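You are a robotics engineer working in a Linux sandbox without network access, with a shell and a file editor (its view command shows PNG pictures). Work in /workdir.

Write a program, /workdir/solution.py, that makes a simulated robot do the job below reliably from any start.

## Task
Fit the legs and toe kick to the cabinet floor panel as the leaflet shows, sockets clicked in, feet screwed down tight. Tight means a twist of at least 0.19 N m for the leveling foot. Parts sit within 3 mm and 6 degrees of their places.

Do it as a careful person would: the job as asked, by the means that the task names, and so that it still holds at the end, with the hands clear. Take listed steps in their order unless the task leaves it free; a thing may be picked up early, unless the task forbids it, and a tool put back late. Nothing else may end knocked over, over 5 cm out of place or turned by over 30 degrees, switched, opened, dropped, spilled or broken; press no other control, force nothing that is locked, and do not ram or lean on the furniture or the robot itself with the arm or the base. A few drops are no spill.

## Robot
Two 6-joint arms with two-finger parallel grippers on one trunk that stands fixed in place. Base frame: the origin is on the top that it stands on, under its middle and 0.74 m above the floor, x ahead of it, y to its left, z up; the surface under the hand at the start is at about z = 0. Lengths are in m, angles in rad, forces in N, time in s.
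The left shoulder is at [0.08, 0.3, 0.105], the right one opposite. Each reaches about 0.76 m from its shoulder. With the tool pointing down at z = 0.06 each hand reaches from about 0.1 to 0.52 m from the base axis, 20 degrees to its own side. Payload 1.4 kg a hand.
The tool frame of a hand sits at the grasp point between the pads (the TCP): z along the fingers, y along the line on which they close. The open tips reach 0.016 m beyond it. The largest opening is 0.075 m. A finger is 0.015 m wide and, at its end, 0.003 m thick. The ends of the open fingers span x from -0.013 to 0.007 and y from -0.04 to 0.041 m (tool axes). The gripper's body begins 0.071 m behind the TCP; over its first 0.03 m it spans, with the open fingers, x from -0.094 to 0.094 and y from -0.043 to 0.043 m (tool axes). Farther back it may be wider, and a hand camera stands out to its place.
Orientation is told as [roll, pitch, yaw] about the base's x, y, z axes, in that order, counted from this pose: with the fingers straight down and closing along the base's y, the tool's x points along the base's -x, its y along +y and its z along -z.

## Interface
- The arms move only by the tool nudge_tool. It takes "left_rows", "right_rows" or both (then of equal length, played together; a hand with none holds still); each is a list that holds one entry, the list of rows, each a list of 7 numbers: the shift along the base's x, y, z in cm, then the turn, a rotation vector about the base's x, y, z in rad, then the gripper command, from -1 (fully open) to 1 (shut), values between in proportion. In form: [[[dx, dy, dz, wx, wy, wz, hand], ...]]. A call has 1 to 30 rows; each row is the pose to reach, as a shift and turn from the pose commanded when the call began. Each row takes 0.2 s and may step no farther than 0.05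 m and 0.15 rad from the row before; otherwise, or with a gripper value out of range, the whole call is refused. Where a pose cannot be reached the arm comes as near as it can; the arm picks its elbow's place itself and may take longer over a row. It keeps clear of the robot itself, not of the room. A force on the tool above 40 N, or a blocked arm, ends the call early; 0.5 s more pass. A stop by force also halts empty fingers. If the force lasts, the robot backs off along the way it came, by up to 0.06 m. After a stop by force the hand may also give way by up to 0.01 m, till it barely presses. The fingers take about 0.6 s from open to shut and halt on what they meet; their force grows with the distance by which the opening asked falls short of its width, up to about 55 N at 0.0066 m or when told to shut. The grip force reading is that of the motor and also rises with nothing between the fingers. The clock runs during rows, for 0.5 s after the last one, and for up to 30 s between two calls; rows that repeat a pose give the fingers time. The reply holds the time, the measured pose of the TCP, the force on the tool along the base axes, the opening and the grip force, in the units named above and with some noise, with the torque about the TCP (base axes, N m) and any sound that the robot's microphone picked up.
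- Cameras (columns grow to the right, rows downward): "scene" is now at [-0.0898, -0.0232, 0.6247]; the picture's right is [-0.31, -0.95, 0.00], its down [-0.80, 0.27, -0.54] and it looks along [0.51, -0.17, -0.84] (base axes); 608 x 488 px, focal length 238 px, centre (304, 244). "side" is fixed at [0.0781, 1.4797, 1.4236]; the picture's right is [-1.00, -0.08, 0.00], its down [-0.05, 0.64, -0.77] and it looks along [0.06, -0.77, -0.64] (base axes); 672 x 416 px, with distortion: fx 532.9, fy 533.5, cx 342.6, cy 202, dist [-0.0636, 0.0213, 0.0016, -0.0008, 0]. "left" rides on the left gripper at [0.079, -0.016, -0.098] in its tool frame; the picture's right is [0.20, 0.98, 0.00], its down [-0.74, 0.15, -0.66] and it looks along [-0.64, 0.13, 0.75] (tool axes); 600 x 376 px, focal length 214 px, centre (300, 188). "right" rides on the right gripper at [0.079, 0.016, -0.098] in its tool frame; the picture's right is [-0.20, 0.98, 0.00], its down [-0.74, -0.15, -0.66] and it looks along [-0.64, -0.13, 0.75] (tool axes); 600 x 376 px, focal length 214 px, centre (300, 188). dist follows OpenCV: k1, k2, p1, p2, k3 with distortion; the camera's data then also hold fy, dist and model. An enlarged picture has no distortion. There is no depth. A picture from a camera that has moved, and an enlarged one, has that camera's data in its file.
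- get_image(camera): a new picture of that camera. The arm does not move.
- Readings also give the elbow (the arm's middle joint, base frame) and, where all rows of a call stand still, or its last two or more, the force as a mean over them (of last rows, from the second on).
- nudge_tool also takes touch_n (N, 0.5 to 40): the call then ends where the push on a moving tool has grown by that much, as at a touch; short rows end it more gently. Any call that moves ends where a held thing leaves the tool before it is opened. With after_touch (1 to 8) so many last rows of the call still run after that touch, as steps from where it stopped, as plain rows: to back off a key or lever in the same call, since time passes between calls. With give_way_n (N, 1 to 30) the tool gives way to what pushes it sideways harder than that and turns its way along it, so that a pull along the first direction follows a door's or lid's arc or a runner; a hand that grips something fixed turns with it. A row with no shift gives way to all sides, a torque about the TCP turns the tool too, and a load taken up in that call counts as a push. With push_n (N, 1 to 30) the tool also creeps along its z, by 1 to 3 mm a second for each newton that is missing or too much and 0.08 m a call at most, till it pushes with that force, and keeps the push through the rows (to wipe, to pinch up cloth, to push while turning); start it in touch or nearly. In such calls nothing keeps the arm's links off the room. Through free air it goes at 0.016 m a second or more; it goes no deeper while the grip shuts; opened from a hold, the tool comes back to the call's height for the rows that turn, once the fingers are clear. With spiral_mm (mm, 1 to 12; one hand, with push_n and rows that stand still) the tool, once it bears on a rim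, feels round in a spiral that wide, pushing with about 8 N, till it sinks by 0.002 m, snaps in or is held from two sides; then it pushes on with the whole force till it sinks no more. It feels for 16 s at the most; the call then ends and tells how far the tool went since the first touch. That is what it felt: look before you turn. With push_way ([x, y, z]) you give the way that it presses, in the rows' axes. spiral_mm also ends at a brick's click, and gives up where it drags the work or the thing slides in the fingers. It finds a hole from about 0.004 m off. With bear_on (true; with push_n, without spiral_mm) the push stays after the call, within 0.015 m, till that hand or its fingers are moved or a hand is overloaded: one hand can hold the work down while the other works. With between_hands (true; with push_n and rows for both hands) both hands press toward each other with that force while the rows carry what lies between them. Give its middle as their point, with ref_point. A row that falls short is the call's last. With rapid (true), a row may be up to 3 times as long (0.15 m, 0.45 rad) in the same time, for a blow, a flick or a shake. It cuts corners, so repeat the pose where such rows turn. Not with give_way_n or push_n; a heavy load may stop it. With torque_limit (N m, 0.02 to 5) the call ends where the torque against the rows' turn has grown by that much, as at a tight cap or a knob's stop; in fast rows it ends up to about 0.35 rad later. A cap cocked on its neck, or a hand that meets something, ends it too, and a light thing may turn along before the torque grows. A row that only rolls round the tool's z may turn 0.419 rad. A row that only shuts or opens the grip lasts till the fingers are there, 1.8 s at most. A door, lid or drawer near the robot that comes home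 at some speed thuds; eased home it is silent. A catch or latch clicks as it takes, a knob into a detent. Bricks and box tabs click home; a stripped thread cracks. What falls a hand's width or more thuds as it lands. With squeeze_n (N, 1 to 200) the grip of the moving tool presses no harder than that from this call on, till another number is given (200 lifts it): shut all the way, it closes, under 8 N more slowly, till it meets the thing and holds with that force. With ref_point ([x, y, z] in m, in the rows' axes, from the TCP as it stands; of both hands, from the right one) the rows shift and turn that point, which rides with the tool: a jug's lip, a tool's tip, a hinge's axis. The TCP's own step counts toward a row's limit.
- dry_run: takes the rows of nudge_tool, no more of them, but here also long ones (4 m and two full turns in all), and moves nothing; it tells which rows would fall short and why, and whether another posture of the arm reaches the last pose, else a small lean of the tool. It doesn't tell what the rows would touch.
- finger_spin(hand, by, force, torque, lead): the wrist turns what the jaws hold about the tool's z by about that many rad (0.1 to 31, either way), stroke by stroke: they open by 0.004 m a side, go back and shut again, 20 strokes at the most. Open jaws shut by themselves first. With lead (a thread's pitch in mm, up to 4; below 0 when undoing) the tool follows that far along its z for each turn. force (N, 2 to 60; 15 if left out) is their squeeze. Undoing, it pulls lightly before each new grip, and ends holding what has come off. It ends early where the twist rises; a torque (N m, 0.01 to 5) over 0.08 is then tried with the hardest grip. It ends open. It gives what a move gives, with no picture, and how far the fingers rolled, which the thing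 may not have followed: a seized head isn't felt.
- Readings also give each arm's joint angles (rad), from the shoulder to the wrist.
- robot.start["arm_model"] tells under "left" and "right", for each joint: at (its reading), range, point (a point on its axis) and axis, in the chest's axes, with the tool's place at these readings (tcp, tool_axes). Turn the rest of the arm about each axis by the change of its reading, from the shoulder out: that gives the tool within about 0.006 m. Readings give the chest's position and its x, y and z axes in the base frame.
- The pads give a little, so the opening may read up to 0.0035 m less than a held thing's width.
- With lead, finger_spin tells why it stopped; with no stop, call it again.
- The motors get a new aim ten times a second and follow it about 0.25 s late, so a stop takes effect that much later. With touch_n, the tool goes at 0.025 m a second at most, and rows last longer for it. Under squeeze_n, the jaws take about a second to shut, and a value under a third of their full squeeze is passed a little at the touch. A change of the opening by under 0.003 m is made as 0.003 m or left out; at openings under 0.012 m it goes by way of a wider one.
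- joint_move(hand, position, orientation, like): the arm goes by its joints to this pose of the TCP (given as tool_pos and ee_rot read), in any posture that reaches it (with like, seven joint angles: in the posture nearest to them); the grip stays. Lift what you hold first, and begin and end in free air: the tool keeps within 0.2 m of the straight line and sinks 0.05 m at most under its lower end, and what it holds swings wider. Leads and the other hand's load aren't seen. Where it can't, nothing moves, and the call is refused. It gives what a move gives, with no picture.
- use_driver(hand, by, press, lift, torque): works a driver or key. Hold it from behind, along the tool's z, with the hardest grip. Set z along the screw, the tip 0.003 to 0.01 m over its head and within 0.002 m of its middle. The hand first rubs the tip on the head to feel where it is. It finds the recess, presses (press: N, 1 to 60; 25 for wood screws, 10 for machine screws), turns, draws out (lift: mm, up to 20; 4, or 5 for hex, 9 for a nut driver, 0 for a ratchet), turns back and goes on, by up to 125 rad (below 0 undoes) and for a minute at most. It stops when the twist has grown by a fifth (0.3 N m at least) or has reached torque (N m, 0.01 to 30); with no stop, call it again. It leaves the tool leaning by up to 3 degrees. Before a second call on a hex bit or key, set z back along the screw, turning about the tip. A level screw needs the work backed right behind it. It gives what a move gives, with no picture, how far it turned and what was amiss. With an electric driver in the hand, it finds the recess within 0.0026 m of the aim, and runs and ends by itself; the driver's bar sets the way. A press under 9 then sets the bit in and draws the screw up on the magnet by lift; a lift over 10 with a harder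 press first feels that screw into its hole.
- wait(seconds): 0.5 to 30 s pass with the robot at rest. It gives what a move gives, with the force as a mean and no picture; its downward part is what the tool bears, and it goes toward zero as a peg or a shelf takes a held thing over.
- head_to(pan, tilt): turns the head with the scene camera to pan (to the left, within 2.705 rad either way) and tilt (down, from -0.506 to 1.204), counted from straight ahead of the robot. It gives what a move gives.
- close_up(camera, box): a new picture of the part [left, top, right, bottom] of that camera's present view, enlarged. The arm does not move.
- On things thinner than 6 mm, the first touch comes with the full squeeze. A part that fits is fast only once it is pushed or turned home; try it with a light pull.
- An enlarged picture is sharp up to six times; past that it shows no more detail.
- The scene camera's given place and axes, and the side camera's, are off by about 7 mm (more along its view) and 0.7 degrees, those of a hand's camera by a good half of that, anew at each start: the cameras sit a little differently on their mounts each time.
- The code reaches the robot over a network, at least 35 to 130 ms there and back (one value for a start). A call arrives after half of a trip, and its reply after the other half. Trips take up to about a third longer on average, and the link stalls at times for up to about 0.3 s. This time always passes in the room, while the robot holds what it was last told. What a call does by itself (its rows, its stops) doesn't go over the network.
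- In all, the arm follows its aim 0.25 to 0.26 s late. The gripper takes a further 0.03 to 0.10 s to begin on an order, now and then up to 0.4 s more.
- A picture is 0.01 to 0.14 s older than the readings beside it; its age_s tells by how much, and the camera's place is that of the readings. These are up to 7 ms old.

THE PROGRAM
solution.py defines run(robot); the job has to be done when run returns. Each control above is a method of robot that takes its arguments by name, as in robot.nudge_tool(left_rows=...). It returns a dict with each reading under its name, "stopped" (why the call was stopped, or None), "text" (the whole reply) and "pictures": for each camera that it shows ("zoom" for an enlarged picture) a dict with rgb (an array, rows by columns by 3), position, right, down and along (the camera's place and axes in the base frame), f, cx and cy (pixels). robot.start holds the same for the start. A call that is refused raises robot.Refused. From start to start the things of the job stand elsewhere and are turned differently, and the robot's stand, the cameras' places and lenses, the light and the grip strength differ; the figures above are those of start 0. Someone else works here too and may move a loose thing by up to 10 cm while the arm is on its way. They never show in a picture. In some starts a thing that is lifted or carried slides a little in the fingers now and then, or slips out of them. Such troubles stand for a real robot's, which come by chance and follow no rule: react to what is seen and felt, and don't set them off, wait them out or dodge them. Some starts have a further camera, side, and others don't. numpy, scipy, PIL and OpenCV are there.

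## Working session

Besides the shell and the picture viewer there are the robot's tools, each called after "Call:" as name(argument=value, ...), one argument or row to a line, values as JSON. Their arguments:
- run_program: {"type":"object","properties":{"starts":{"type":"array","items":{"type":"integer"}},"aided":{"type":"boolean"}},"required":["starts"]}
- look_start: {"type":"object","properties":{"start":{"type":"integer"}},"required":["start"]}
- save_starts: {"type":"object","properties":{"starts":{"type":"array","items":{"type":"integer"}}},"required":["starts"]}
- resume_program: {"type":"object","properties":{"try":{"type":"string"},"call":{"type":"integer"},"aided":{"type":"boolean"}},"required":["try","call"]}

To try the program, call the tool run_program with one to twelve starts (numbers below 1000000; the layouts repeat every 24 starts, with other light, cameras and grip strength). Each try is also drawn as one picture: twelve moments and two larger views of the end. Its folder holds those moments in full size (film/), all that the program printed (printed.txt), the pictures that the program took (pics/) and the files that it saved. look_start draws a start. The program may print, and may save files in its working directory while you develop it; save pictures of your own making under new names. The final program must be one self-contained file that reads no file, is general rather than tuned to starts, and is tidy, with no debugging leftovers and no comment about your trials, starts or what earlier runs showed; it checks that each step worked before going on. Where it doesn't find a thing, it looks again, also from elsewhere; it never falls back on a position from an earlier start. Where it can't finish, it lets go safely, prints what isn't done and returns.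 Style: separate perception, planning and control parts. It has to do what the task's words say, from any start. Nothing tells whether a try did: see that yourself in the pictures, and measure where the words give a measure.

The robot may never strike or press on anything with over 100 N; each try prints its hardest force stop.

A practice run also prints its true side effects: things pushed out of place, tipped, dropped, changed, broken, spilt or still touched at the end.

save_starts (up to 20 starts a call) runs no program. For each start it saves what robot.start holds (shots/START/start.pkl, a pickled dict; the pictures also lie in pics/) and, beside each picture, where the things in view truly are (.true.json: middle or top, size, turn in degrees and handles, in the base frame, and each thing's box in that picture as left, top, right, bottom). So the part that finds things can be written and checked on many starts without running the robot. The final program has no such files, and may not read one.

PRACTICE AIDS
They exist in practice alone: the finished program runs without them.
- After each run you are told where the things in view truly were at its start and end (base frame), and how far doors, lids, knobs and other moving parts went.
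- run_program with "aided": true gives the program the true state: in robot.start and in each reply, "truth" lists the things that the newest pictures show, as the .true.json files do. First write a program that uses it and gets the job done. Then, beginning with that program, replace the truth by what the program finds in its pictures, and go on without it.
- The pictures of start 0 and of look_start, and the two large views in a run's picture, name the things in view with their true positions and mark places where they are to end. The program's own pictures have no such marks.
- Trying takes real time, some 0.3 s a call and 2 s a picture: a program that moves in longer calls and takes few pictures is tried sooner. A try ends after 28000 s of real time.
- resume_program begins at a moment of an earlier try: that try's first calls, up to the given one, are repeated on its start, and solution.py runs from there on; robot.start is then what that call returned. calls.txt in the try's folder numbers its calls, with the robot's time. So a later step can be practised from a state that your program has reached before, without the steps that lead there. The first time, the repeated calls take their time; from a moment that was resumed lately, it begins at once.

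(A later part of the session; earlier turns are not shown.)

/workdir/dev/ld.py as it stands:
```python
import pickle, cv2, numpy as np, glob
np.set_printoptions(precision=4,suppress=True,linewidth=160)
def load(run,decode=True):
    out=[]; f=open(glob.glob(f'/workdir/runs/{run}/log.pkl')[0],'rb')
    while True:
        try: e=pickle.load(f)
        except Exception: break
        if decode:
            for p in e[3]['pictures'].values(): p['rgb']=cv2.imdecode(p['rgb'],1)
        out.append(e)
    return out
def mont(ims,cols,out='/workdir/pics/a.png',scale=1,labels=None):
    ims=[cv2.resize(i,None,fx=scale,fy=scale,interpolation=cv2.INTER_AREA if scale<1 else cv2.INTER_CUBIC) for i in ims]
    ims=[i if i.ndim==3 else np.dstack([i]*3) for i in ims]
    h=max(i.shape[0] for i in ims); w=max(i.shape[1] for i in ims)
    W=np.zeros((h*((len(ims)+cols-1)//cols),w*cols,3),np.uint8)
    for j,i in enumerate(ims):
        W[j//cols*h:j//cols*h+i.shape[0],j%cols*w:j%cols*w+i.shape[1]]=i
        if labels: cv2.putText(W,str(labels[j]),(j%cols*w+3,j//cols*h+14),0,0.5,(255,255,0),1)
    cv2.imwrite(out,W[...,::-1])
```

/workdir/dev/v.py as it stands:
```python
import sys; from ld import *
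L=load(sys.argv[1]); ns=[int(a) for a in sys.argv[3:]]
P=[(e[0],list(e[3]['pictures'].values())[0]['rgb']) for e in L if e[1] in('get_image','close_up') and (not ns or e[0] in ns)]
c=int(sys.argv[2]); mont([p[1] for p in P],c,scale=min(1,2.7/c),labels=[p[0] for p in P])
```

```bash
cd /workdir; sed -n '/askew/,$p' runs/102_start240/out.txt | grep -v "track leg socket\|track level\|track kick\|track leg post\|   try\|   seat" | cut -c1-125 | head -64
```

```text
[495 88s] askew 0.0134
[496 90s]   move right t 844.8 tool [307.3  -7.4  62.3] lead [  24   86    3 -165  -13   88] F [1.2, 4.4, -7.8] T [-0.07, -0.
[496 90s] gripped 0.0118 0.012
[497 94s]   move right t 846.2 tool [297.3 -11.5  91.2] lead [  -1   95   44 -255  -11   -3] F [0.6, 2.5, -6.7] T [0.0, -0.02
[498 97s]   move right t 847.7 tool [305.9  -9.7 128.3] lead [   1  -36  256 -432   21  156] F [-4.4, -0.2, -5.2] T [-0.05, 0
[499 99s]   move right t 849.7 tool [279.1  91.6 134.1] lead [-538 -458  850 -807 -876   15] F [-4.1, -9.9, -9.4] T [0.04, 0.
[500 101s]   move right t 850.9 tool [300.5  84.8 123. ] lead [  17 -131  150 -181 -107 -211] F [-6.2, -12.0, -8.4] T [0.02, 
[501 103s]   move left t 853.1 tool [339.2 356.3 164.9] lead [-795 -224   -5  247  -27  120] F [-0.7, 2.2, 0.5] T [-0.15, 0.1
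[502 104s]     track toe kick board q 0.81 n 104 s 22.7 d 0.33 [360  87  68] True 
[503 104s]     track toe kick board q 0.81 n 105 s 2.1 d 0.33 [359  88  68] True 
[503 104s]    end 0.25 [0.9  0.61]
[503 104s]    aside True [-22.91   1.69  86.41] [-60.09 246.03  42.1 ] 
[504 105s]     track floor panel q 0.40 n 147 s 22.7 d 0.34 [ 336 -165    7] False 
[504 105s]     track toe kick board q 0.78 n 89 s 6.9 d 0.21 [362  85  69] True 
[505 106s]     track floor panel q 0.15 n 152 s 2.1 d 0.34 [ 329 -160    0] False 
[505 106s]     track toe kick board q 0.80 n 89 s 0.7 d 0.21 [360  87  69] True 
[505 106s] SETBACK the panel is not where it was 
[505 106s] checkpoint 505 []
[506 109s]   move left t 856.5 tool [191.6 457.8 202.5] lead [ 783  219   16 -254   26 -118] F [3.6, 0.4, 1.1] T [0.13, -0.02
[507 110s]   move right t 857.3 tool [312.6  85.7 115.3] lead [ 30 -99  60 -40  59 -19] F [-6.3, -11.3, -8.1] T [0.01, 0.03, 
[508 112s]   move left t 859.8 tool [343.1 412.6 233. ] lead [-673 -128  115  269  -71  513] F [-2.4, -0.5, -3.2] T [-0.07, 0
[509 113s]     track toe kick board q 0.67 n 111 s 2.3 d 0.42 [369  85  44] True 
[510 114s]     track toe kick board q 0.73 n 111 s 0.6 d 0.42 [370  86  43] True 
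[510 114s]    end 0.0 [0.81 0.55]
[510 114s]    aside True [-19.65   0.25  89.74] [-47.35 245.86  17.01] 
[511 114s]     track floor panel q 0.29 n 189 s 8.1 d 0.33 [ 332 -161    2] False 
[511 114s]     track toe kick board q 0.87 n 89 s 2.4 d 0.21 [371  86  42] True 
[512 115s]     track floor panel q 0.25 n 189 s 12.7 d 0.33 [ 331 -162    2] False 
[512 115s]     track toe kick board q 0.87 n 89 s 0.4 d 0.21 [371  86  42] True 
[512 116s] SETBACK the panel is not where it was 
[512 116s] checkpoint 512 []
[513 118s]   move left t 863.6 tool [191.  458.1 202.4] lead [ 681  129 -112 -274   74 -504] F [2.6, 0.0, 0.5] T [0.08, 0.01,
[514 119s]   move right t 864.4 tool [314.   85.2 116. ] lead [ -6  -7  -7 -16   9  -1] F [-2.9, -5.1, -4.3] T [-0.08, 0.11, 
[515 123s]   move left t 867.9 tool [223.7 242.6 204.6] lead [-1609   270  -145    49  -203   103] F [1.4, 1.0, 3.6] T [0.02,
[516 125s]   move left t 870.0 tool [ 44.4 131.2 224.6] lead [-1107  -116   164   -32   149  -434] F [3.3, 0.4, -5.6] T [-0.1
[517 126s]   move left t 871.0 tool [ 23.5 112.8 206.6] lead [ -83 -116   -7   51    3   59] F [1.4, -0.5, 3.6] T [0.17, -0.0
[518 126s]     track floor panel q 0.67 n 228 s 4.8 d 0.56 [ 332 -161    3] True 
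[518 127s]     track toe kick board q 0.78 n 131 s 11.6 d 0.44 [370  85  37] True 
[519 128s]     track toe kick board q 0.68 n 120 s 5.7 d 0.44 [370  85  38] True 
[519 128s]    end None [0.47 0.2 ]
[519 128s]    aside False [-16.27   0.15  94.56] [-46.27 245.54  11.91] 
[520 129s]     track floor panel q 0.19 n 188 s 1.1 d 0.33 [ 330 -162    1] False 
[520 129s]     track toe kick board q 0.86 n 91 s 24.8 d 0.21 [370  86  41] True 
[521 130s]     track floor panel q 0.18 n 189 s 3.7 d 0.33 [ 329 -161    0] False 
[521 130s]     track toe kick board q 0.87 n 91 s 8.5 d 0.21 [370  86  40] True 
[521 130s] SETBACK the panel is not where it was 
[522 131s]   move right t 873.4 tool [310.   84.5 118.9] lead [ -7 -21  37 -67  17  -2] F [1.6, 2.2, -2.8] T [0.05, 0.09, 0.0
[522 131s] checkpoint 522 []
[523 132s]   move left t 874.9 tool [ 73.6 135.6 209.8] lead [ 288   50   24 -142   21  -48] F [-1.6, -1.6, 1.0] T [0.03, -0.
[524 134s]   move left t 877.1 tool [200.7 224.4 234.7] lead [1021  125   19  -37  -29  -17] F [-0.6, -2.9, -1.5] T [0.0, -0.
[525 137s]   move left t 879.4 tool [190.7 450.8 203.4] lead [1471 -212  -37   96   40  318] F [1.5, -1.0, 2.4] T [-0.07, 0.0
[526 137s]   move right t 880.2 tool [312.7  87.4 108.2] lead [  1  -1 -64  57  13   2] F [4.8, 8.5, 1.2] T [-0.05, 0.2, -0.0
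[527 142s]   move left t 885.4 tool [ 83.7 174.4 214.6] lead [-2856   250   -56  -119  -211   190] F [3.0, -1.5, 2.6] T [0.0,
[528 143s]   move left t 886.6 tool [ 33.3 170.4 186.5] lead [-159 -173   -7   21  149    1] F [1.6, -0.8, 2.6] T [0.03, -0.0
[529 144s]     track floor panel q 0.87 n 127 s 5.2 d 0.56 [ 330 -162    1] True 
[529 144s]     track toe kick board q 0.83 n 94 s 6.3 d 0.41 [365  87  29] True 
[530 145s]     track toe kick board q 0.90 n 89 s 6.3 d 0.41 [365  86  29] True 
[530 145s]    end 0.25 [0.86 0.34]
[530 145s]    aside True [-13.32   0.14  93.24] [-50.7  247.84   3.5 ] 
[531 145s]     track floor panel q 0.25 n 190 s 4.1 d 0.33 [ 329 -163    1] False 
[531 146s]     track toe kick board q 0.87 n 91 s 18.4 d 0.21 [364  87  32] True 
[532 147s]    MOVED floor panel 0.22 [-6.7   7.64 -1.    7.36  3.75 -2.24]
[532 147s]     track floor panel q 0.58 n 191 s 14.5 d 0.32 [ 322 -154    0] True 
[532 147s]     track toe kick board q 0.89 n 90 s 5.4 d 0.21 [369  81  32] True 
```

```bash
cd /workdir/dev; python - <<'E'
from ld import *
L=load('102_start240')
print([(e[0],e[2]['camera'][0]) for e in L if e[1] in('get_image',)])
E
ls ../runs/102_start240/ck_* | xargs -n1 basename | tr '\n' ' '; grep "track floor panel" ../runs/102_start240/out.txt | head -14 | cut -c1-100
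```

```text
[(458, 'l'), (460, 'l'), (463, 'r'), (465, 'r'), (467, 'r'), (470, 'r'), (472, 'r'), (475, 'l'), (477, 'l'), (479, 'l'), (482, 'l'), (488, 'r'), (492, 'r'), (502, 'l'), (504, 'r'), (509, 'l'), (511, 'r'), (518, 'l'), (520, 'r'), (529, 'l'), (531, 'r'), (540, 'l'), (542, 'r'), (553, 'l'), (555, 'l'), (557, 'l')]
ck_454.pkl ck_460.pkl ck_470.pkl ck_505.pkl ck_512.pkl ck_522.pkl ck_533.pkl ck_549.pkl ck_553.pkl ck_555.pkl [458 6s]     track floor panel q 0.50 n 260 s 1.6 d 0.47 [ 319 -163    0] False 
[460 11s]     track floor panel q 0.46 n 203 s 4.5 d 0.39 [ 320 -163    1] False 
[463 17s]     track floor panel q 0.60 n 250 s 23.1 d 0.31 [ 317 -161    1] True 
[465 23s]     track floor panel q 0.55 n 76 s 27.1 d 0.31 [ 349 -160   12] True 
[467 30s]     track floor panel q 0.47 n 200 s 5.9 d 0.27 [ 327 -174    8] False 
[470 38s]     track floor panel q 0.20 n 198 s 21.5 d 0.29 [ 346 -163    9] False 
[472 42s]     track floor panel q 0.73 n 257 s 32.5 d 0.32 [ 331 -158    8] True 
[475 50s]     track floor panel q 0.15 n 138 s 0.2 d 0.50 [ 321 -157    0] False 
[477 56s]     track floor panel q 0.43 n 197 s 2.9 d 0.54 [ 329 -160    0] False 
[479 63s]     track floor panel q 0.41 n 88 s 5.8 d 0.55 [ 330 -161    2] False 
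[482 66s]     track floor panel q 0.83 n 243 s 6.9 d 0.45 [ 328 -163    5] True 
[504 105s]     track floor panel q 0.40 n 147 s 22.7 d 0.34 [ 336 -165    7] False 
[505 106s]     track floor panel q 0.15 n 152 s 2.1 d 0.34 [ 329 -160    0] False 
[511 114s]     track floor panel q 0.29 n 189 s 8.1 d 0.33 [ 332 -161    2] False 
```

```bash
cd /workdir/dev; python v.py 102_start240 3 458 460 463 465 467 472
```

```text
(no output)
```

View /workdir/pics/a.png

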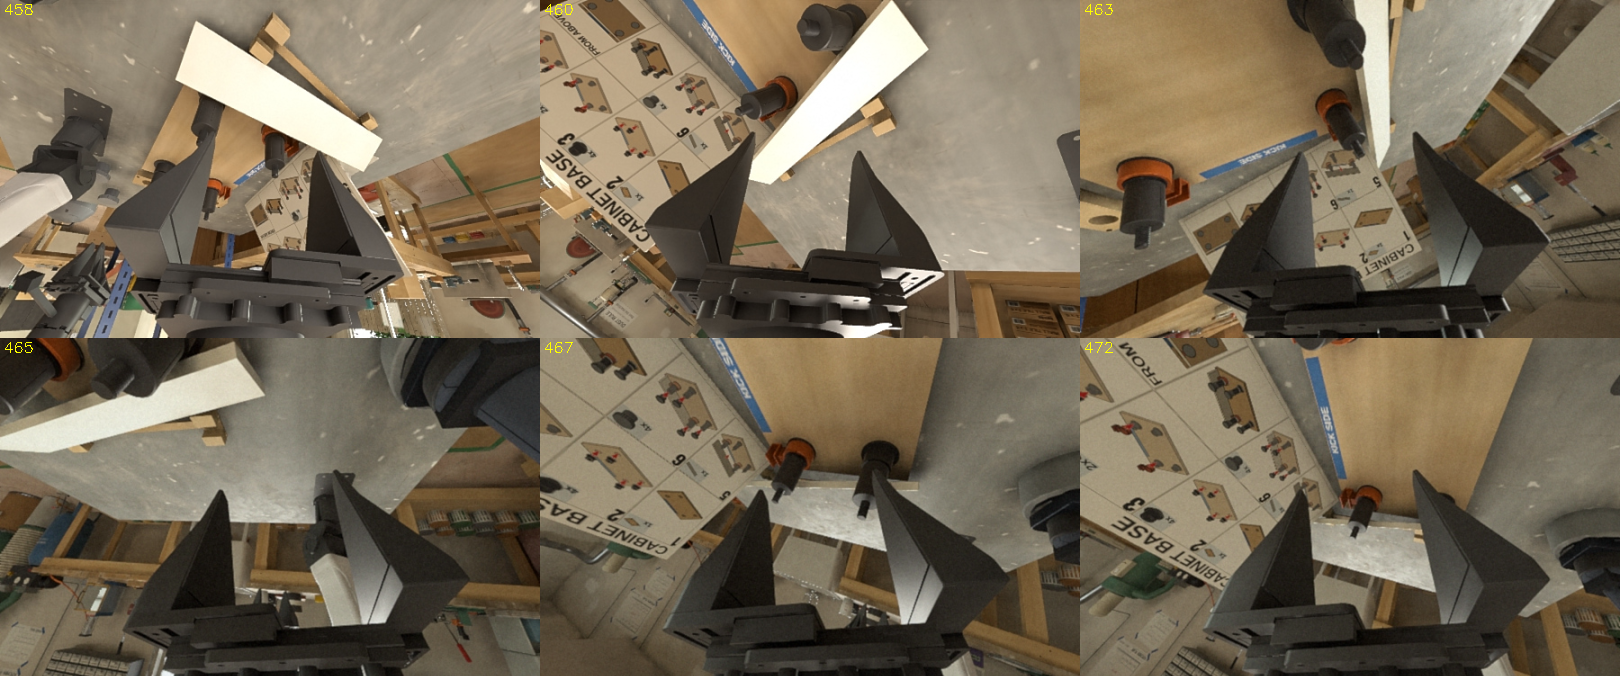

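```bash
cd /workdir; grep -m6 "track floor panel" runs/089_start240/out.txt | cut -c1-120; grep "MOVED\|FORGET\|FOUND" runs/102_start240/out.txt | cut -c1-120 | head -14; sed -n '/    def observe/,/    def go_to/p' src/80_job.py | head -3; sed -n '/    def doubt/,/    def /p' src/50_filter.py; sed -n '/^class ArmModel/,/    def doubt/p' src/50_filter.py
```

```text
[432 6s]     track floor panel q 0.59 n 87 s 4.8 d 0.51 [ 319 -162   -2] True err [19.   7.9 -1.8] yaw 1.4 tilt 0/0.3
[435 9s]     track floor panel q 0.80 n 251 s 3.9 d 0.49 [ 320 -162    1] True err [20.1  7.6  1.1] yaw 1.6 tilt 0/0.2
[436 11s]     track floor panel q 0.88 n 59 s 4.4 d 0.49 [ 319 -163    0] True err [18.9  7.   0.4] yaw 1.5 tilt 0/0.0
[438 13s]     track floor panel q 0.57 n 200 s 15.4 d 0.50 [ 322 -162   -1] True err [22.   8.2 -1.1] yaw 1.8 tilt 0/0.4
[443 23s]     track floor panel q 0.75 n 130 s 10.8 d 0.30 [ 318 -161   -1] True err [18.   8.7 -1.3] yaw 1.4 tilt 0/0.2
[446 27s]     track floor panel q 0.75 n 125 s 3.0 d 0.29 [ 319 -163    0] True err [18.8  7.1  0.5] yaw 1.5 tilt 0/0.1
[460 12s]     FOUND toe kick board q 0.79 n 143 s 25.1 d 0.43 [ 417 -171   22] True 
[463 17s]    MOVED floor panel 0.36 [  -0.54   17.05    0.16    0.78   -0.53 -155.78]
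[470 38s]     FOUND toe kick board q 0.83 n 82 s 17.7 d 0.33 [ 421 -135   20] True 
[472 42s]    MOVED floor panel 0.51 [   6.77   -2.11    7.25   18.62  -33.95 -192.5 ]
[477 58s]     FOUND toe kick board q 0.89 n 260 s 1.6 d 0.39 [365  84  20] True 
[532 147s]    MOVED floor panel 0.22 [-6.7   7.64 -1.    7.36  3.75 -2.24]
[553 191s]     FOUND toe kick board q 0.80 n 260 s 2.2 d 0.38 [382  99   6] True 
[555 196s]     FOUND toe kick board q 0.87 n 260 s 1.7 d 0.35 [381  99   6] True 
[557 201s]     FOUND toe kick board q 0.87 n 260 s 0.9 d 0.30 [381  98   6] True 
    def observe(self, arm, subject=None):
        """Takes a wide picture, refits what is known and looks for the rest.  Returns what was seen."""
        scene, view = self.scene, arm.look()
    def doubt(self, share):
        """Gives up this share of what was learnt about the arm, and trusts its present posture far less."""
        for unknown, spread in ((self.base, self.BASE), (self.bends, self.BENDS), (self.jitter, 200 * self.JITTER)):
            self.estimate.loosen(unknown, min(1, share) ** 2 * spread)

    def bend(self, angles):
class ArmModel:
    """Where an arm's tool and camera truly are, given the joint angles that it reads."""

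    BASE = variances([7 * MM] * 3, [1.0 * DEG] * 3)
    BENDS = variances([0.8 * DEG] * 3, [2.5 * DEG] * 3, np.array([0.06, 0.08, 0.35, 0.35, 0.35]) * DEG)
    JITTER = variances([0.5 * MM] * 3, [0.12 * DEG] * 3)
    known = True

    def __init__(self, hand, start, estimate):
        self.hand, self.estimate = hand, estimate
        self.chain = Chain(start["arm_model"][hand], start["chest position"])
        self.angles, self.opening = self.chain.start, start[hand + "_width"]
        self.stand, self.colour_gains = shift(*self.chain.base), np.ones(3)
        self.read_mount = inverse(self.chain.forward(self.angles)) @ camera_pose(start["pictures"][hand])
        axes, mount_spread = turned(self.read_mount[:3, :3]), variances(3 * MM, 3 * MM, 5.5 * MM, [0.3 * DEG] * 3)
        self.base = estimate.unknown(self.stand, self.BASE)
        self.bends = estimate.unknown(np.zeros(11), self.BENDS)
        self.jitter = estimate.unknown(pose(), self.JITTER)
        self.mount = estimate.unknown(self.read_mount, axes @ mount_spread @ axes.T)

    def read(self, angles):
        """Takes a new reading.  The error that the model leaves out fades and renews as the arm moves."""
        keep = np.exp(-length(angles - self.angles) / 0.5)
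        self.angles, self.jitter.value = angles, nudged(pose(), keep * difference(self.jitter.value, pose()))
        self.estimate.loosen(self.jitter, (1 - keep ** 2) * self.JITTER, keep)

    def doubt(self, share):
```

```bash
cd /workdir; ls; wc -l src/*.py solution.py; cmp solution.py solution_final_103.py && echo same
```

```text
build.sh
dev
mont.py
pics
runs
shots
show.sh
solution.py
solution_final_059.py
solution_final_080.py
solution_final_103.py
src
src_bak_0
src_bak_1
src_bak_10
src_bak_11
src_bak_12
src_bak_13
src_bak_14
src_bak_15
src_bak_16
src_bak_2
src_bak_3
src_bak_4
src_bak_5
src_bak_6
src_bak_7
src_bak_8
src_bak_9
start0
tab.py
   225 src/10_geometry.py
   175 src/20_parts.py
    79 src/30_kinematics.py
   294 src/40_vision.py
   219 src/50_filter.py
   428 src/55_scene.py
   188 src/60_planning.py
   309 src/65_grips.py
   187 src/70_control.py
   186 src/75_joints.py
   496 src/80_job.py
  2745 solution.py
  5531 total
same
```

```bash
cd /workdir; cat src/80_job.py
```

```text
# ======================================================================================
# The job
# ======================================================================================

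FAILED_RECKONING = (ArithmeticError, LookupError, TypeError, ValueError, cv2.error)


class Seat:
    """Where a part belongs: on the panel at this offset, or at this offset from the part in another seat.

    It slides in by the depth, of which the lead-in is tried without feeling.
    """

    def __init__(self, kind, offset, depth, under=None, lead_in=7 * MM, clicks=False):
        self.kind, self.offset, self.depth, self.under, self.lead_in = kind, offset, depth, under, lead_in
        self.clicks, self.part, self.unchecked_by, self.done = clicks, None, None, False
        self.guided = X if kind is BOARD else X + Y

    @property
    def on_panel(self):
        return self.offset if self.under is None else self.under.part.pose.value @ self.offset

    def miss(self, thing):
        """By what step a part on the panel is off this place, and the turn with which it comes nearest to it."""
        turns = spin(np.arange(0, 2 * np.pi - 1e-6, self.kind.period))
        return min(zip(difference(thing.pose.value, self.on_panel @ turns), turns), key=lambda pair: abs(pair[0][5]))

    def holds(self, off):
        """Whether a part that is off its place by this step counts as fitted.  The board's weight tips it outward."""
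        if self.kind is BOARD:
            return np.all(abs(off) < np.r_[np.array([4, 1.4, 6]) * MM, np.array([2, 6, 1.5]) * DEG])
        turned_away = self.kind is CLIP and abs(off[5]) > 3.5 * DEG
        return self.clicks or length(off[:3]) < 2.5 * MM and length(off[3:5]) < 4 * DEG and not turned_away


def leaflet_seats():
    """The seats in the leaflet's order."""
    thread_top = POST_SHOULDER + THREAD_LENGTH
    sockets = [Seat(SOCKET, shift(*hole, PANEL_TOP - SOCKET_SPIGOT), SOCKET_SPIGOT, lead_in=2.5 * MM, clicks=True)
               for hole in HOLES]
    clips = [Seat(CLIP, shift(*hole, FLANGE_TOP), BARREL, lead_in=2.5 * MM) for hole in HOLES[:2]]
    posts = [Seat(POST, shift(z=SOCKET_FLANGE_TOP), BARREL, socket) for socket in sockets]
    board = Seat(BOARD, shift(HOLES[0][0] + CLIP_SLOT, 0, FLANGE_TOP + CLIP_FLOOR), CLIP_HEIGHT - CLIP_FLOOR)
    feet = [Seat(FOOT, shift(z=thread_top), POST_HEIGHT - thread_top, post) for post in posts]
    return sockets + clips + posts + [board] + feet


class Job:
    def __init__(self, robot):
        self.robot, self.scene, self.seats = robot, Scene(robot.start), leaflet_seats()
        self.arms = {hand: Arm(robot, self.scene, hand) for hand in HANDS}
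        self.carry, self.unsearched = None, np.ones(len(CELLS))
        for hand in HANDS:
            view = View(self.scene, hand, robot.start["pictures"][hand])
            view.calibrate_mount()
            view.balance_colours()
        self.picture = view.picture

    # ---- finding things

    def observe(self, arm, subject=None):
        """Takes a wide picture, refits what is known and looks for the rest.  Returns what was seen."""
        scene, view = self.scene, arm.look()
        seen = view.track_all(subject)
        for thing in seen:
            if thing is scene.panel and 2 <= thing.misses < 5:
                thing.loosen(9 * thing.leeway())
                arm.model.doubt(0.3)
            elif thing.misses >= 2 and not thing.fitted and not thing.held:
                note("FORGET", thing.kind.name, thing.frame[:3, 3])  #DEV
                thing.forget()
        seat = next((seat for seat in self.seats if seat.part is None), None)
        if seat and not self.carry:
            view.find_in_seat(seat.kind, seat.on_panel)
        if scene.missing():
            self.unsearched[view.find_missing()] *= 0.2
        return seen

    def go_to_viewpoint(self, options):
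        """Takes a hand to the best of these viewpoints that it can get to, and returns its arm."""
        for _, hand, posture in sorted(options, key=lambda option: -option[0])[:6]:
            arm = self.arms[hand]
            self.scene.viewpoints[hand] = self.scene.viewpoints[hand][-5:] + [posture]
            with contextlib.suppress(Setback):
                if not self.scene.board.held:
                    self.make_way(arm)
                arm.travel(posture, extra=[(UNSEEN, pose())], opening=None if arm.load else MAX_OPENING)
                return arm
            arm.get_clear()
        raise Setback("no hand gets to a viewpoint")

    def look_over(self, wanted):
        """Observes with the hand that can see the most of the cells that it is wanted for."""
        options = [viewpoints_on_cells(self.scene, hand, self.picture, cells) for hand, cells in wanted.items()]
        return self.observe(self.go_to_viewpoint(itertools.chain(*options)))

    def look_at_end(self, arm, board):
        """Refits the board from where the hand is, and then by its nearer end.  Returns whether that was seen."""
        seen = self.observe(arm, board)
        marks = [shown for thing, shown in seen.items() if thing.kind in (PANEL, POST)]
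        if False in marks and True not in marks:
            arm.model.doubt(0.5)
            seen = self.observe(arm, board)
        if not board.known or board.held and not (seen[board] or arm.look().track(board, leeway=2.5)):
            return False
        ends = apply(board.frame @ spin(ENDS), BOARD_END.corners)
        nearer = ends[length(ends[:, 0] - arm.model.camera().frame[:3, 3]).argmin()]
        view = arm.look(zoom_on=nearer)
        view.track_all(board)
        return view.find_end(board)

    def look_at_ends(self, board):
        """Only its ends tell where the board is along its length.  Returns whether it was seen."""
        board.loosen_lengthwise(4 * MM)
        seen = []
        for end in board.frame @ spin(np.tile(ENDS, 2)):
            options = [option for hand in HANDS for option in viewpoints_on_end(self.scene, hand, self.picture, end)]
            if options and board.known and sum(seen) < 2:
                seen.append(self.look_at_end(self.go_to_viewpoint(options), board))
        return board.known and any(seen)

    def survey(self, enough, tries):
        """Looks over the table from ever new viewpoints till enough() is known."""
        reach = {hand: length(CELLS[:, :2] - self.scene.arms[hand].chain.base) for hand in HANDS}
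        shared = np.all([distance < 0.55 for distance in reach.values()], axis=0)
        ahead = np.clip(0.3 + CELLS[:, 0] / 0.15, 0.1, 1) * np.clip((0.75 - abs(CELLS[:, 1])) / 0.3, 0, 1)
        self.unsearched[:] = 1.0
        for _ in range(tries):
            if enough():
                return
            wanted = ahead * (1.0 + shared) * self.unsearched * self.scene.likely_cells()
            while self.scene.glimpses:
                thing, frame = self.scene.glimpses.popitem()
                wanted += 8.0 * (not thing.known) * (abs(thing.shape.distance(apply(inverse(frame), CELLS))) < 0.05)
            self.look_over({hand: wanted * (reach[hand] < 0.6) for hand in HANDS})
            note_scene(self.scene)  #DEV

    def calibrate(self):
        """Finds the panel and has each hand look at it from several sides, which tells the errors of both arms."""
        panel, untaught = self.scene.panel, self.scene.estimate.save()
        self.survey(lambda: panel.known, 12)
        seen = []
        for hand in 3 * HANDS:
            if panel.known:
                on_panel = PANEL.shape.distance(apply(inverse(panel.frame), CELLS)) < 0.02
                seen.append(self.look_over({hand: 1.0 * on_panel}).get(panel))
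        note("calibrated", seen)  #DEV
        self.scene.calibrated = seen.count(True) >= 4 and seen.count(False) <= 1
        if not self.scene.calibrated:
            panel.forget()
            self.scene.estimate.restore(untaught)
            raise Setback("the panel can't be found")
        self.scene.site = shift(*panel.frame[:2, 3])

    def take_stock(self):
        """Finds everything before a hand goes low, since what isn't known can't be kept clear of."""
        self.survey(lambda: not self.scene.missing(), 14)
        if self.scene.missing():
            raise Setback(f"the {self.scene.missing()[0].kind.name} can't be found")

    def inspect(self, arm, thing, closely=True):
        """Looks at the part under the hand, and returns whether it may be there.

        For a board on the panel, that is the better guide.
        """
        if thing.kind is BOARD and thing.parent is self.scene.panel:
            self.observe(arm)
            return True
        seen = self.observe(arm, thing).get(thing, False)
        if thing.known and (closely or seen is False):
            view = arm.look(zoom_on=apply(thing.frame, thing.kind.shape.corners))
            seen = view.track(thing) or seen
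            if seen and thing.kind in (SOCKET, CLIP):
                view.find_spin(thing)
        if seen is False and not thing.fitted:
            thing.forget()
            raise Setback(f"the {thing.kind.name} is not where it was")
        return seen is not False

    def look_at_load(self, arm):
        """Refits the held part, which may have slid in the fingers, and what lies below it."""
        thing = arm.load
        thing.loosen(0.12 ** 2 * thing.leeway())
        if thing.kind is BOARD:
            thing.loosen(variances(1.5 * MM, 0, 2 * MM, 0, 1.5 * DEG, 0))
        aside = thing.kind is BOARD and self.look_at_end(self.other(arm), thing)
        note("   aside", aside, 1e3 * thing.pose.value[:3, 3], 1e3 * (inverse(self.scene.panel.frame) @ thing.frame @ shift(z=0.038))[:3, 3] - (98.8, 0, 63), true_board()) if thing.kind is BOARD else 0  #DEV
        wide = self.observe(arm, thing)
        corners = apply(thing.frame, thing.shape.corners)
        view = arm.look(zoom_on=np.vstack([corners, corners - 0.03 * Z]))
        if (view.track_all(thing)[thing] or aside or wide[thing]) is False and not view.track(thing, leeway=2.5):
            raise Setback(f"the {thing.kind.name} doesn't sit in the fingers as it did")
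        if not thing.spin_known:
            view.find_spin(thing)
        if not thing.spin_known:
            raise Setback(f"the picture doesn't tell how the {thing.kind.name} is turned")
        if wide.get(self.scene.panel) is False:
            raise Setback("the panel is not where it was")

    # ---- carrying

    def park(self, arm):
        side = np.sign(arm.chain.base[1])
        posture = arm.model.postures(tool_over(arm.model, side * 50 * DEG, 0.2, 0.2, 20 * DEG))
        if length(arm.model.angles - posture) > 0.1:
            arm.travel(posture, extra=[(UNSEEN, pose())])

    def other(self, arm):
        return next(other for other in self.arms.values() if other is not arm)

    def make_way(self, arm):
        self.park(self.other(arm))

    def stand_by(self, arm):
        """The hand that holds the board sees it edge-on, so this one goes to where it sees it from the side."""
        ends = self.scene.board.frame @ spin(ENDS)
        with contextlib.suppress(Setback):
            self.go_to_viewpoint(option for end in ends
                                 for option in viewpoints_on_end(self.scene, arm.hand, self.picture, end))

    def vetted(self, kind, planner, *arguments):
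        """Plans anew till the robot agrees that it can get to the plan's poses."""
        for _ in range(25):
            plan = planner(self.scene, *arguments)
            if plan is None:
                break
            arm = self.arms[plan.hand]
            if all(arm.can_reach(tool, kind.rise, push) for tool, push in zip(plan.tools, plan.pushes)):
                return plan
        raise DeadEnd(f"no hand can do this with the {kind.name}")

    def reach_for(self, carry):
        """Brings the open fingers round a part, looking on the way.  Returns the carry as planned from close by."""
        arm, thing, kind = self.arms[carry.hand], carry.thing, carry.thing.kind
        self.make_way(arm)
        arm.travel(arm.postures(carry.short_of_grip(kind.rise)), opening=jaw_opening(kind))
        self.inspect(arm, thing)
        if kind is CLIP and not thing.spin_known:
            raise Setback(f"the picture doesn't tell how the {kind.name} is turned")
        carry = self.vetted(kind, plan_carry, carry.hand, thing, carry.goal, carry.final)
        hover, half = carry.short_of_grip(kind.rise), 0.5 * kind.rise
        if length(difference(hover, arm.model.frame) * np.repeat([1, 0.05], 3)) > 0.012:
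            arm.travel(arm.postures(hover))
        arm.descend(carry.short_of_grip(half), half, way=carry.way)
        self.inspect(arm, thing, closely=False)
        for _ in range(3):
            miss = arm.descend(carry.short_of_grip(0.0), half, way=carry.way)
            note("pick miss", 1e3 * miss, 1e3 * arm.trail)  #DEV
            if length(miss[:2]) < 2 * MM and abs(miss[2]) < 2.2 * MM or miss[2] > 0.01:
                break
        if length(miss[:3]) > 5 * MM:
            raise Setback(f"the fingers don't get round the {kind.name}")
        return carry

    def grasp(self, carry):
        arm, thing, kind = self.arms[carry.hand], carry.thing, carry.thing.kind
        if kind is BOARD and not self.look_at_ends(thing):
            thing.forget()
            raise Setback(f"the {kind.name} is not where it was")
        carry = self.reach_for(carry)
        arm.set_grip(1.0)
        held = centred(inverse(arm.model.frame) @ thing.frame, kind)
        if thing.toppled:  # the jaws can square it only once it is off the table
            note("askew", arm.model.opening)  #DEV
            arm.rise(0.025)
        note("gripped", arm.model.opening, kind.width)  #DEV
        if not arm.holds(kind):
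            thing.loosen(thing.leeway())
            raise Setback(f"the fingers missed the {kind.name}")
        if thing.in_stand:
            self.scene.empty_stands.append((STANDS[kind], thing.frame))
        unsure = 1.0 if thing.toppled else 0.35
        thing.put(arm.model, held, np.zeros((6, 6)))
        thing.loosen(unsure ** 2 * thing.leeway() + variances([0.4 * MM] * 3, [0.8 * DEG] * 3))
        arm.load, self.carry, thing.dropped_at, self.scene.drags = thing, carry, None, 0
        return arm

    def bring_over(self, arm, goal):
        """Brings the held part over the pose that goal() gives.  Returns the turn with which it is to go there."""
        thing = arm.load
        self.make_way(arm)
        if not thing.spin_known:
            self.look_at_load(arm)
        carry = self.vetted(thing.kind, plan_carry, arm.hand, thing, goal())
        turn = inverse(goal()) @ carry.goal
        arm.travel(arm.postures(raised(carry.goal, thing.kind.rise) @ carry.grip))
        if thing.kind is BOARD:
            self.stand_by(self.other(arm))
        self.look_at_load(arm)
        return turn

    def let_go(self, arm, parent, frame, spread):
        thing = arm.load
        arm.load = self.carry = None
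        thing.put(parent, frame, spread)
        arm.set_grip(grip_command(jaw_opening(thing.kind)))
        arm.rise(thing.kind.rise + 3 * MM)

    def set_down(self, arm, stop):
        thing = arm.load
        turn = self.bring_over(arm, lambda: stop)
        depth = STAND_DEPTH if thing.kind is BOARD else 0.0
        for _ in range(3 if depth else 1):
            arm.descend(raised(stop @ turn, depth + 8 * MM) @ inverse(thing.pose.value))
        arm.descend(raised(stop @ turn, -3 * MM) @ inverse(thing.pose.value), depth + 0.02, free=False)
        if depth and thing.frame[2, 3] - stop[2, 3] > depth / 2:
            raise Setback(f"the {thing.kind.name} doesn't go into its stands")
        self.let_go(arm, None, standing(thing.frame, stop[2, 3]), lying(1.5 * MM, 2 * DEG))

    def drag(self, plan):
        arm, clip = self.arms[plan.hand], plan.thing
        self.make_way(arm)
        arm.set_grip(grip_command(plan.OPENING))
        arm.travel(arm.postures(raised(plan.tools[0], CLIP.rise)))
        self.inspect(arm, clip)
        if clip.on_edge and not clip.spin_known:
            raise Setback("the picture doesn't tell which side of the clip is its top")
        if clip.on_edge and clip.frame[:3, 2] @ plan.run > 0:  # from close by it faces the other way
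            return
        tool = shift(*clip.frame[:3, 3] - plan.seen_at) @ plan.tools[0]
        arm.descend(raised(tool, 0.02))
        arm.descend(tool)
        arm.move(shift(*1.25 * plan.run) @ tool, pace=0.005)
        slid = shift(*plan.share * plan.run) @ clip.frame
        clip.put(None, standing(slid, self.scene.floor(slid[:3, 3], CLIP)), lying(6 * MM, 2 * DEG))
        clip.spin_known = False
        self.scene.drags += 1
        arm.move(shift(*plan.run) @ tool)
        arm.rise(CLIP.rise)
        self.inspect(arm, clip)

    # ---- assembling

    def fetch(self, seat):
        """Gets a part for the seat into a hand that can bring it there."""
        scene = self.scene
        for _ in range(6):
            if self.carry and self.carry.final:
                return
            if self.carry:
                self.set_down(self.arms[self.carry.hand], self.carry.goal)
            self.survey(lambda: scene.panel.known and scene.loose(seat.kind), 14)
            if not (scene.panel.known and scene.loose(seat.kind)):
                raise Setback(f"the {seat.kind.name if scene.panel.known else 'panel'} can't be found")
            goal = scene.panel.frame @ seat.on_panel
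            in_the_way = [thing for thing in scene.loose(seat.kind) if length(thing.frame[:2, 3] - goal[:2, 3]) < 0.045]
            try:
                carry = self.vetted(seat.kind, plan_fitting, in_the_way or scene.loose(seat.kind), goal)
            except DeadEnd:
                for thing in scene.loose(seat.kind):
                    thing.forget()
                raise
            if isinstance(carry, Drag):
                note("DRAG", carry.hand, carry.thing.frame[:3, 3], carry.run, carry.cost, rotvec(carry.tools[0][:3, :3] @ TOOL_DOWN) / DEG)  #DEV
                self.drag(carry)
                continue
            note("CARRY", carry.hand, seat.kind.name, carry.thing.frame[:3, 3], carry.goal[:3, 3], carry.final, carry.cost, rotvec(carry.grip[:3, :3] @ TOOL_DOWN) / DEG)  #DEV
            self.grasp(carry).rise(seat.kind.rise + 3 * MM)
        raise Setback(f"the {seat.kind.name} gets no nearer to its place")

    def fit(self, seat):
        panel = self.scene.panel
        self.fetch(seat)
        arm = self.arms[self.carry.hand]
        self.survey(lambda: panel.known, 14)
        turn = self.bring_over(arm, lambda: panel.frame @ seat.on_panel)
        Joint(arm, seat, turn, lambda: self.look_at_load(arm)).make()
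        self.leave_in(seat, arm, turn)

    def stands_in_clips(self, seat):
        board = self.scene.board
        on_panel = seat.kind is BOARD and board.known and board.parent is self.scene.panel
        return on_panel and seat.holds(seat.miss(board)[0] * (1, 0, 1, 1, 1, 1))

    def shift_along(self, seat):
        """Moves a board that stands in its clips along them, by as much as it was seen to be off."""
        board = self.scene.board
        _, turn = seat.miss(board)
        note("SHIFT")  #DEV
        arm = self.grasp(self.vetted(BOARD, plan_fitting, [board], self.scene.panel.frame @ seat.on_panel))
        Joint(arm, seat, turn).line_up()
        self.leave_in(seat, arm, turn)

    def leave_in(self, seat, arm, turn):
        thing, panel = arm.load, self.scene.panel
        place, thing.fitted, seat.part, seat.unchecked_by = seat.on_panel @ turn, True, thing, arm
        if thing.kind is BOARD:
            tipped = nudged(place, np.r_[-1 * MM * Z, 3 * DEG * Y])
            self.let_go(arm, panel, tipped, variances(0.7 * MM, 0, 0.7 * MM, 0.2 * DEG, 1.5 * DEG, 0.2 * DEG))
        else:
            self.let_go(arm, panel, place, variances([0.5 * MM] * 3, [0.5 * DEG] * 2, 2 * DEG))

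    def check(self, seat):
        """Looks whether a part that was let go sits in its place."""
        arm, thing = seat.unchecked_by, seat.part
        if thing.kind is BOARD:
            seen = self.look_at_ends(thing)
        else:
            seen = self.inspect(arm, thing, closely=thing.kind is CLIP) or seat.clicks
        off, _ = seat.miss(thing)
        note("FITTED", thing.kind.name, 1e3 * off, true_board() if thing.kind is BOARD else "")  #DEV
        seat.unchecked_by = None
        if not (seen and seat.holds(off)):
            thing.fitted, seat.part = False, None
            raise Setback(f"the {thing.kind.name} doesn't sit in its place")

    def screw_down(self, seat):
        foot = seat.part
        foot.pose.value = shift(*foot.pose.value[:3, 3])
        strokes = self.vetted(FOOT, plan_strokes, foot)
        arm = self.arms[strokes.hand]
        thread = Thread(arm, foot, strokes)
        self.make_way(arm)
        arm.travel(arm.postures(raised(thread.tools(0.0), 0.02)), opening=thread.GAP)
        self.inspect(arm, foot, closely=False)
        arm.move(thread.tools(0.0))
        thread.tighten()
        arm.rise(0.022)

    def recover(self, put_down):
        """After a setback: gets each hand clear, and looks for a part that it no longer holds."""
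        dropped = []
        for arm in self.arms.values():
            if arm.load and not arm.holds(arm.load.kind):
                note("LOST", arm.load.kind.name, arm.model.opening)  #DEV
                dropped.append(arm.load)
                arm.load.dropped_at = arm.model.frame[:2, 3]
                arm.load.forget()
                arm.load = self.carry = None
            if not arm.load and arm.grip > 0.9:
                arm.set_grip(grip_command(arm.model.opening + 0.02))
            arm.trail = USUAL_TRAIL
            arm.get_clear()
            if arm.load and put_down:
                self.carry = self.vetted(arm.load.kind, plan_putting_down, arm.hand, arm.load)
        self.survey(lambda: all(self.scene.blank(thing.kind) is None for thing in dropped), 6)

    def persist(self, step, attempts=10):
        """Tries a step till it works, ever more ready to try it another way.  Returns whether it did."""
        stuck = False
        for attempt in range(attempts):
            try:
                if attempt:
                    self.recover(put_down=stuck or attempt % 3 == 0)
                self.scene.whim = 0.5 * attempt
                checkpoint(self)  #DEV
                step()
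                return True
            except (Setback, self.robot.Refused, *FAILED_RECKONING) as setback:
                note("SETBACK", setback, "" if isinstance(setback, Setback) else __import__("traceback").format_exc())  #DEV
                print(f"Setback: {str(setback)[:90]}")
                stuck = isinstance(setback, DeadEnd) and not stuck
        return False

    def complete(self, seat):
        if seat.part is None and self.stands_in_clips(seat):
            self.shift_along(seat)
        if seat.part is None:
            self.fit(seat)
        if seat.unchecked_by:
            self.check(seat)
        if seat.kind is FOOT:
            self.screw_down(seat)
        seat.done = True

    def assemble(self):
        if not self.persist(self.calibrate, 4):
            return
        self.persist(self.take_stock, 4)
        for seat in self.seats:
            if not self.persist(lambda: self.complete(seat)):
                return

    def withdraw(self):
        """Puts down what a hand still holds, at worst right below it, and takes both hands away."""
        with contextlib.suppress(Setback):
            self.recover(put_down=True)
            if self.carry and not self.carry.final:
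                self.set_down(self.arms[self.carry.hand], self.carry.goal)
        for arm in self.arms.values():
            if arm.load and arm.holds(arm.load.kind):
                arm.sink()
                self.let_go(arm, None, arm.load.frame, lying(0.01, 5 * DEG))
        for arm in self.arms.values():
            self.park(arm)


def run(robot):
    robot = Logged(robot)  #DEV
    job = Job(robot)
    job.assemble()
    job.persist(job.withdraw, 4)
    undone = [seat.kind.name for seat in job.seats if not seat.done]
    print("Not fitted: " + ", ".join(undone) if undone else "All parts are fitted and the feet are tight.")
```

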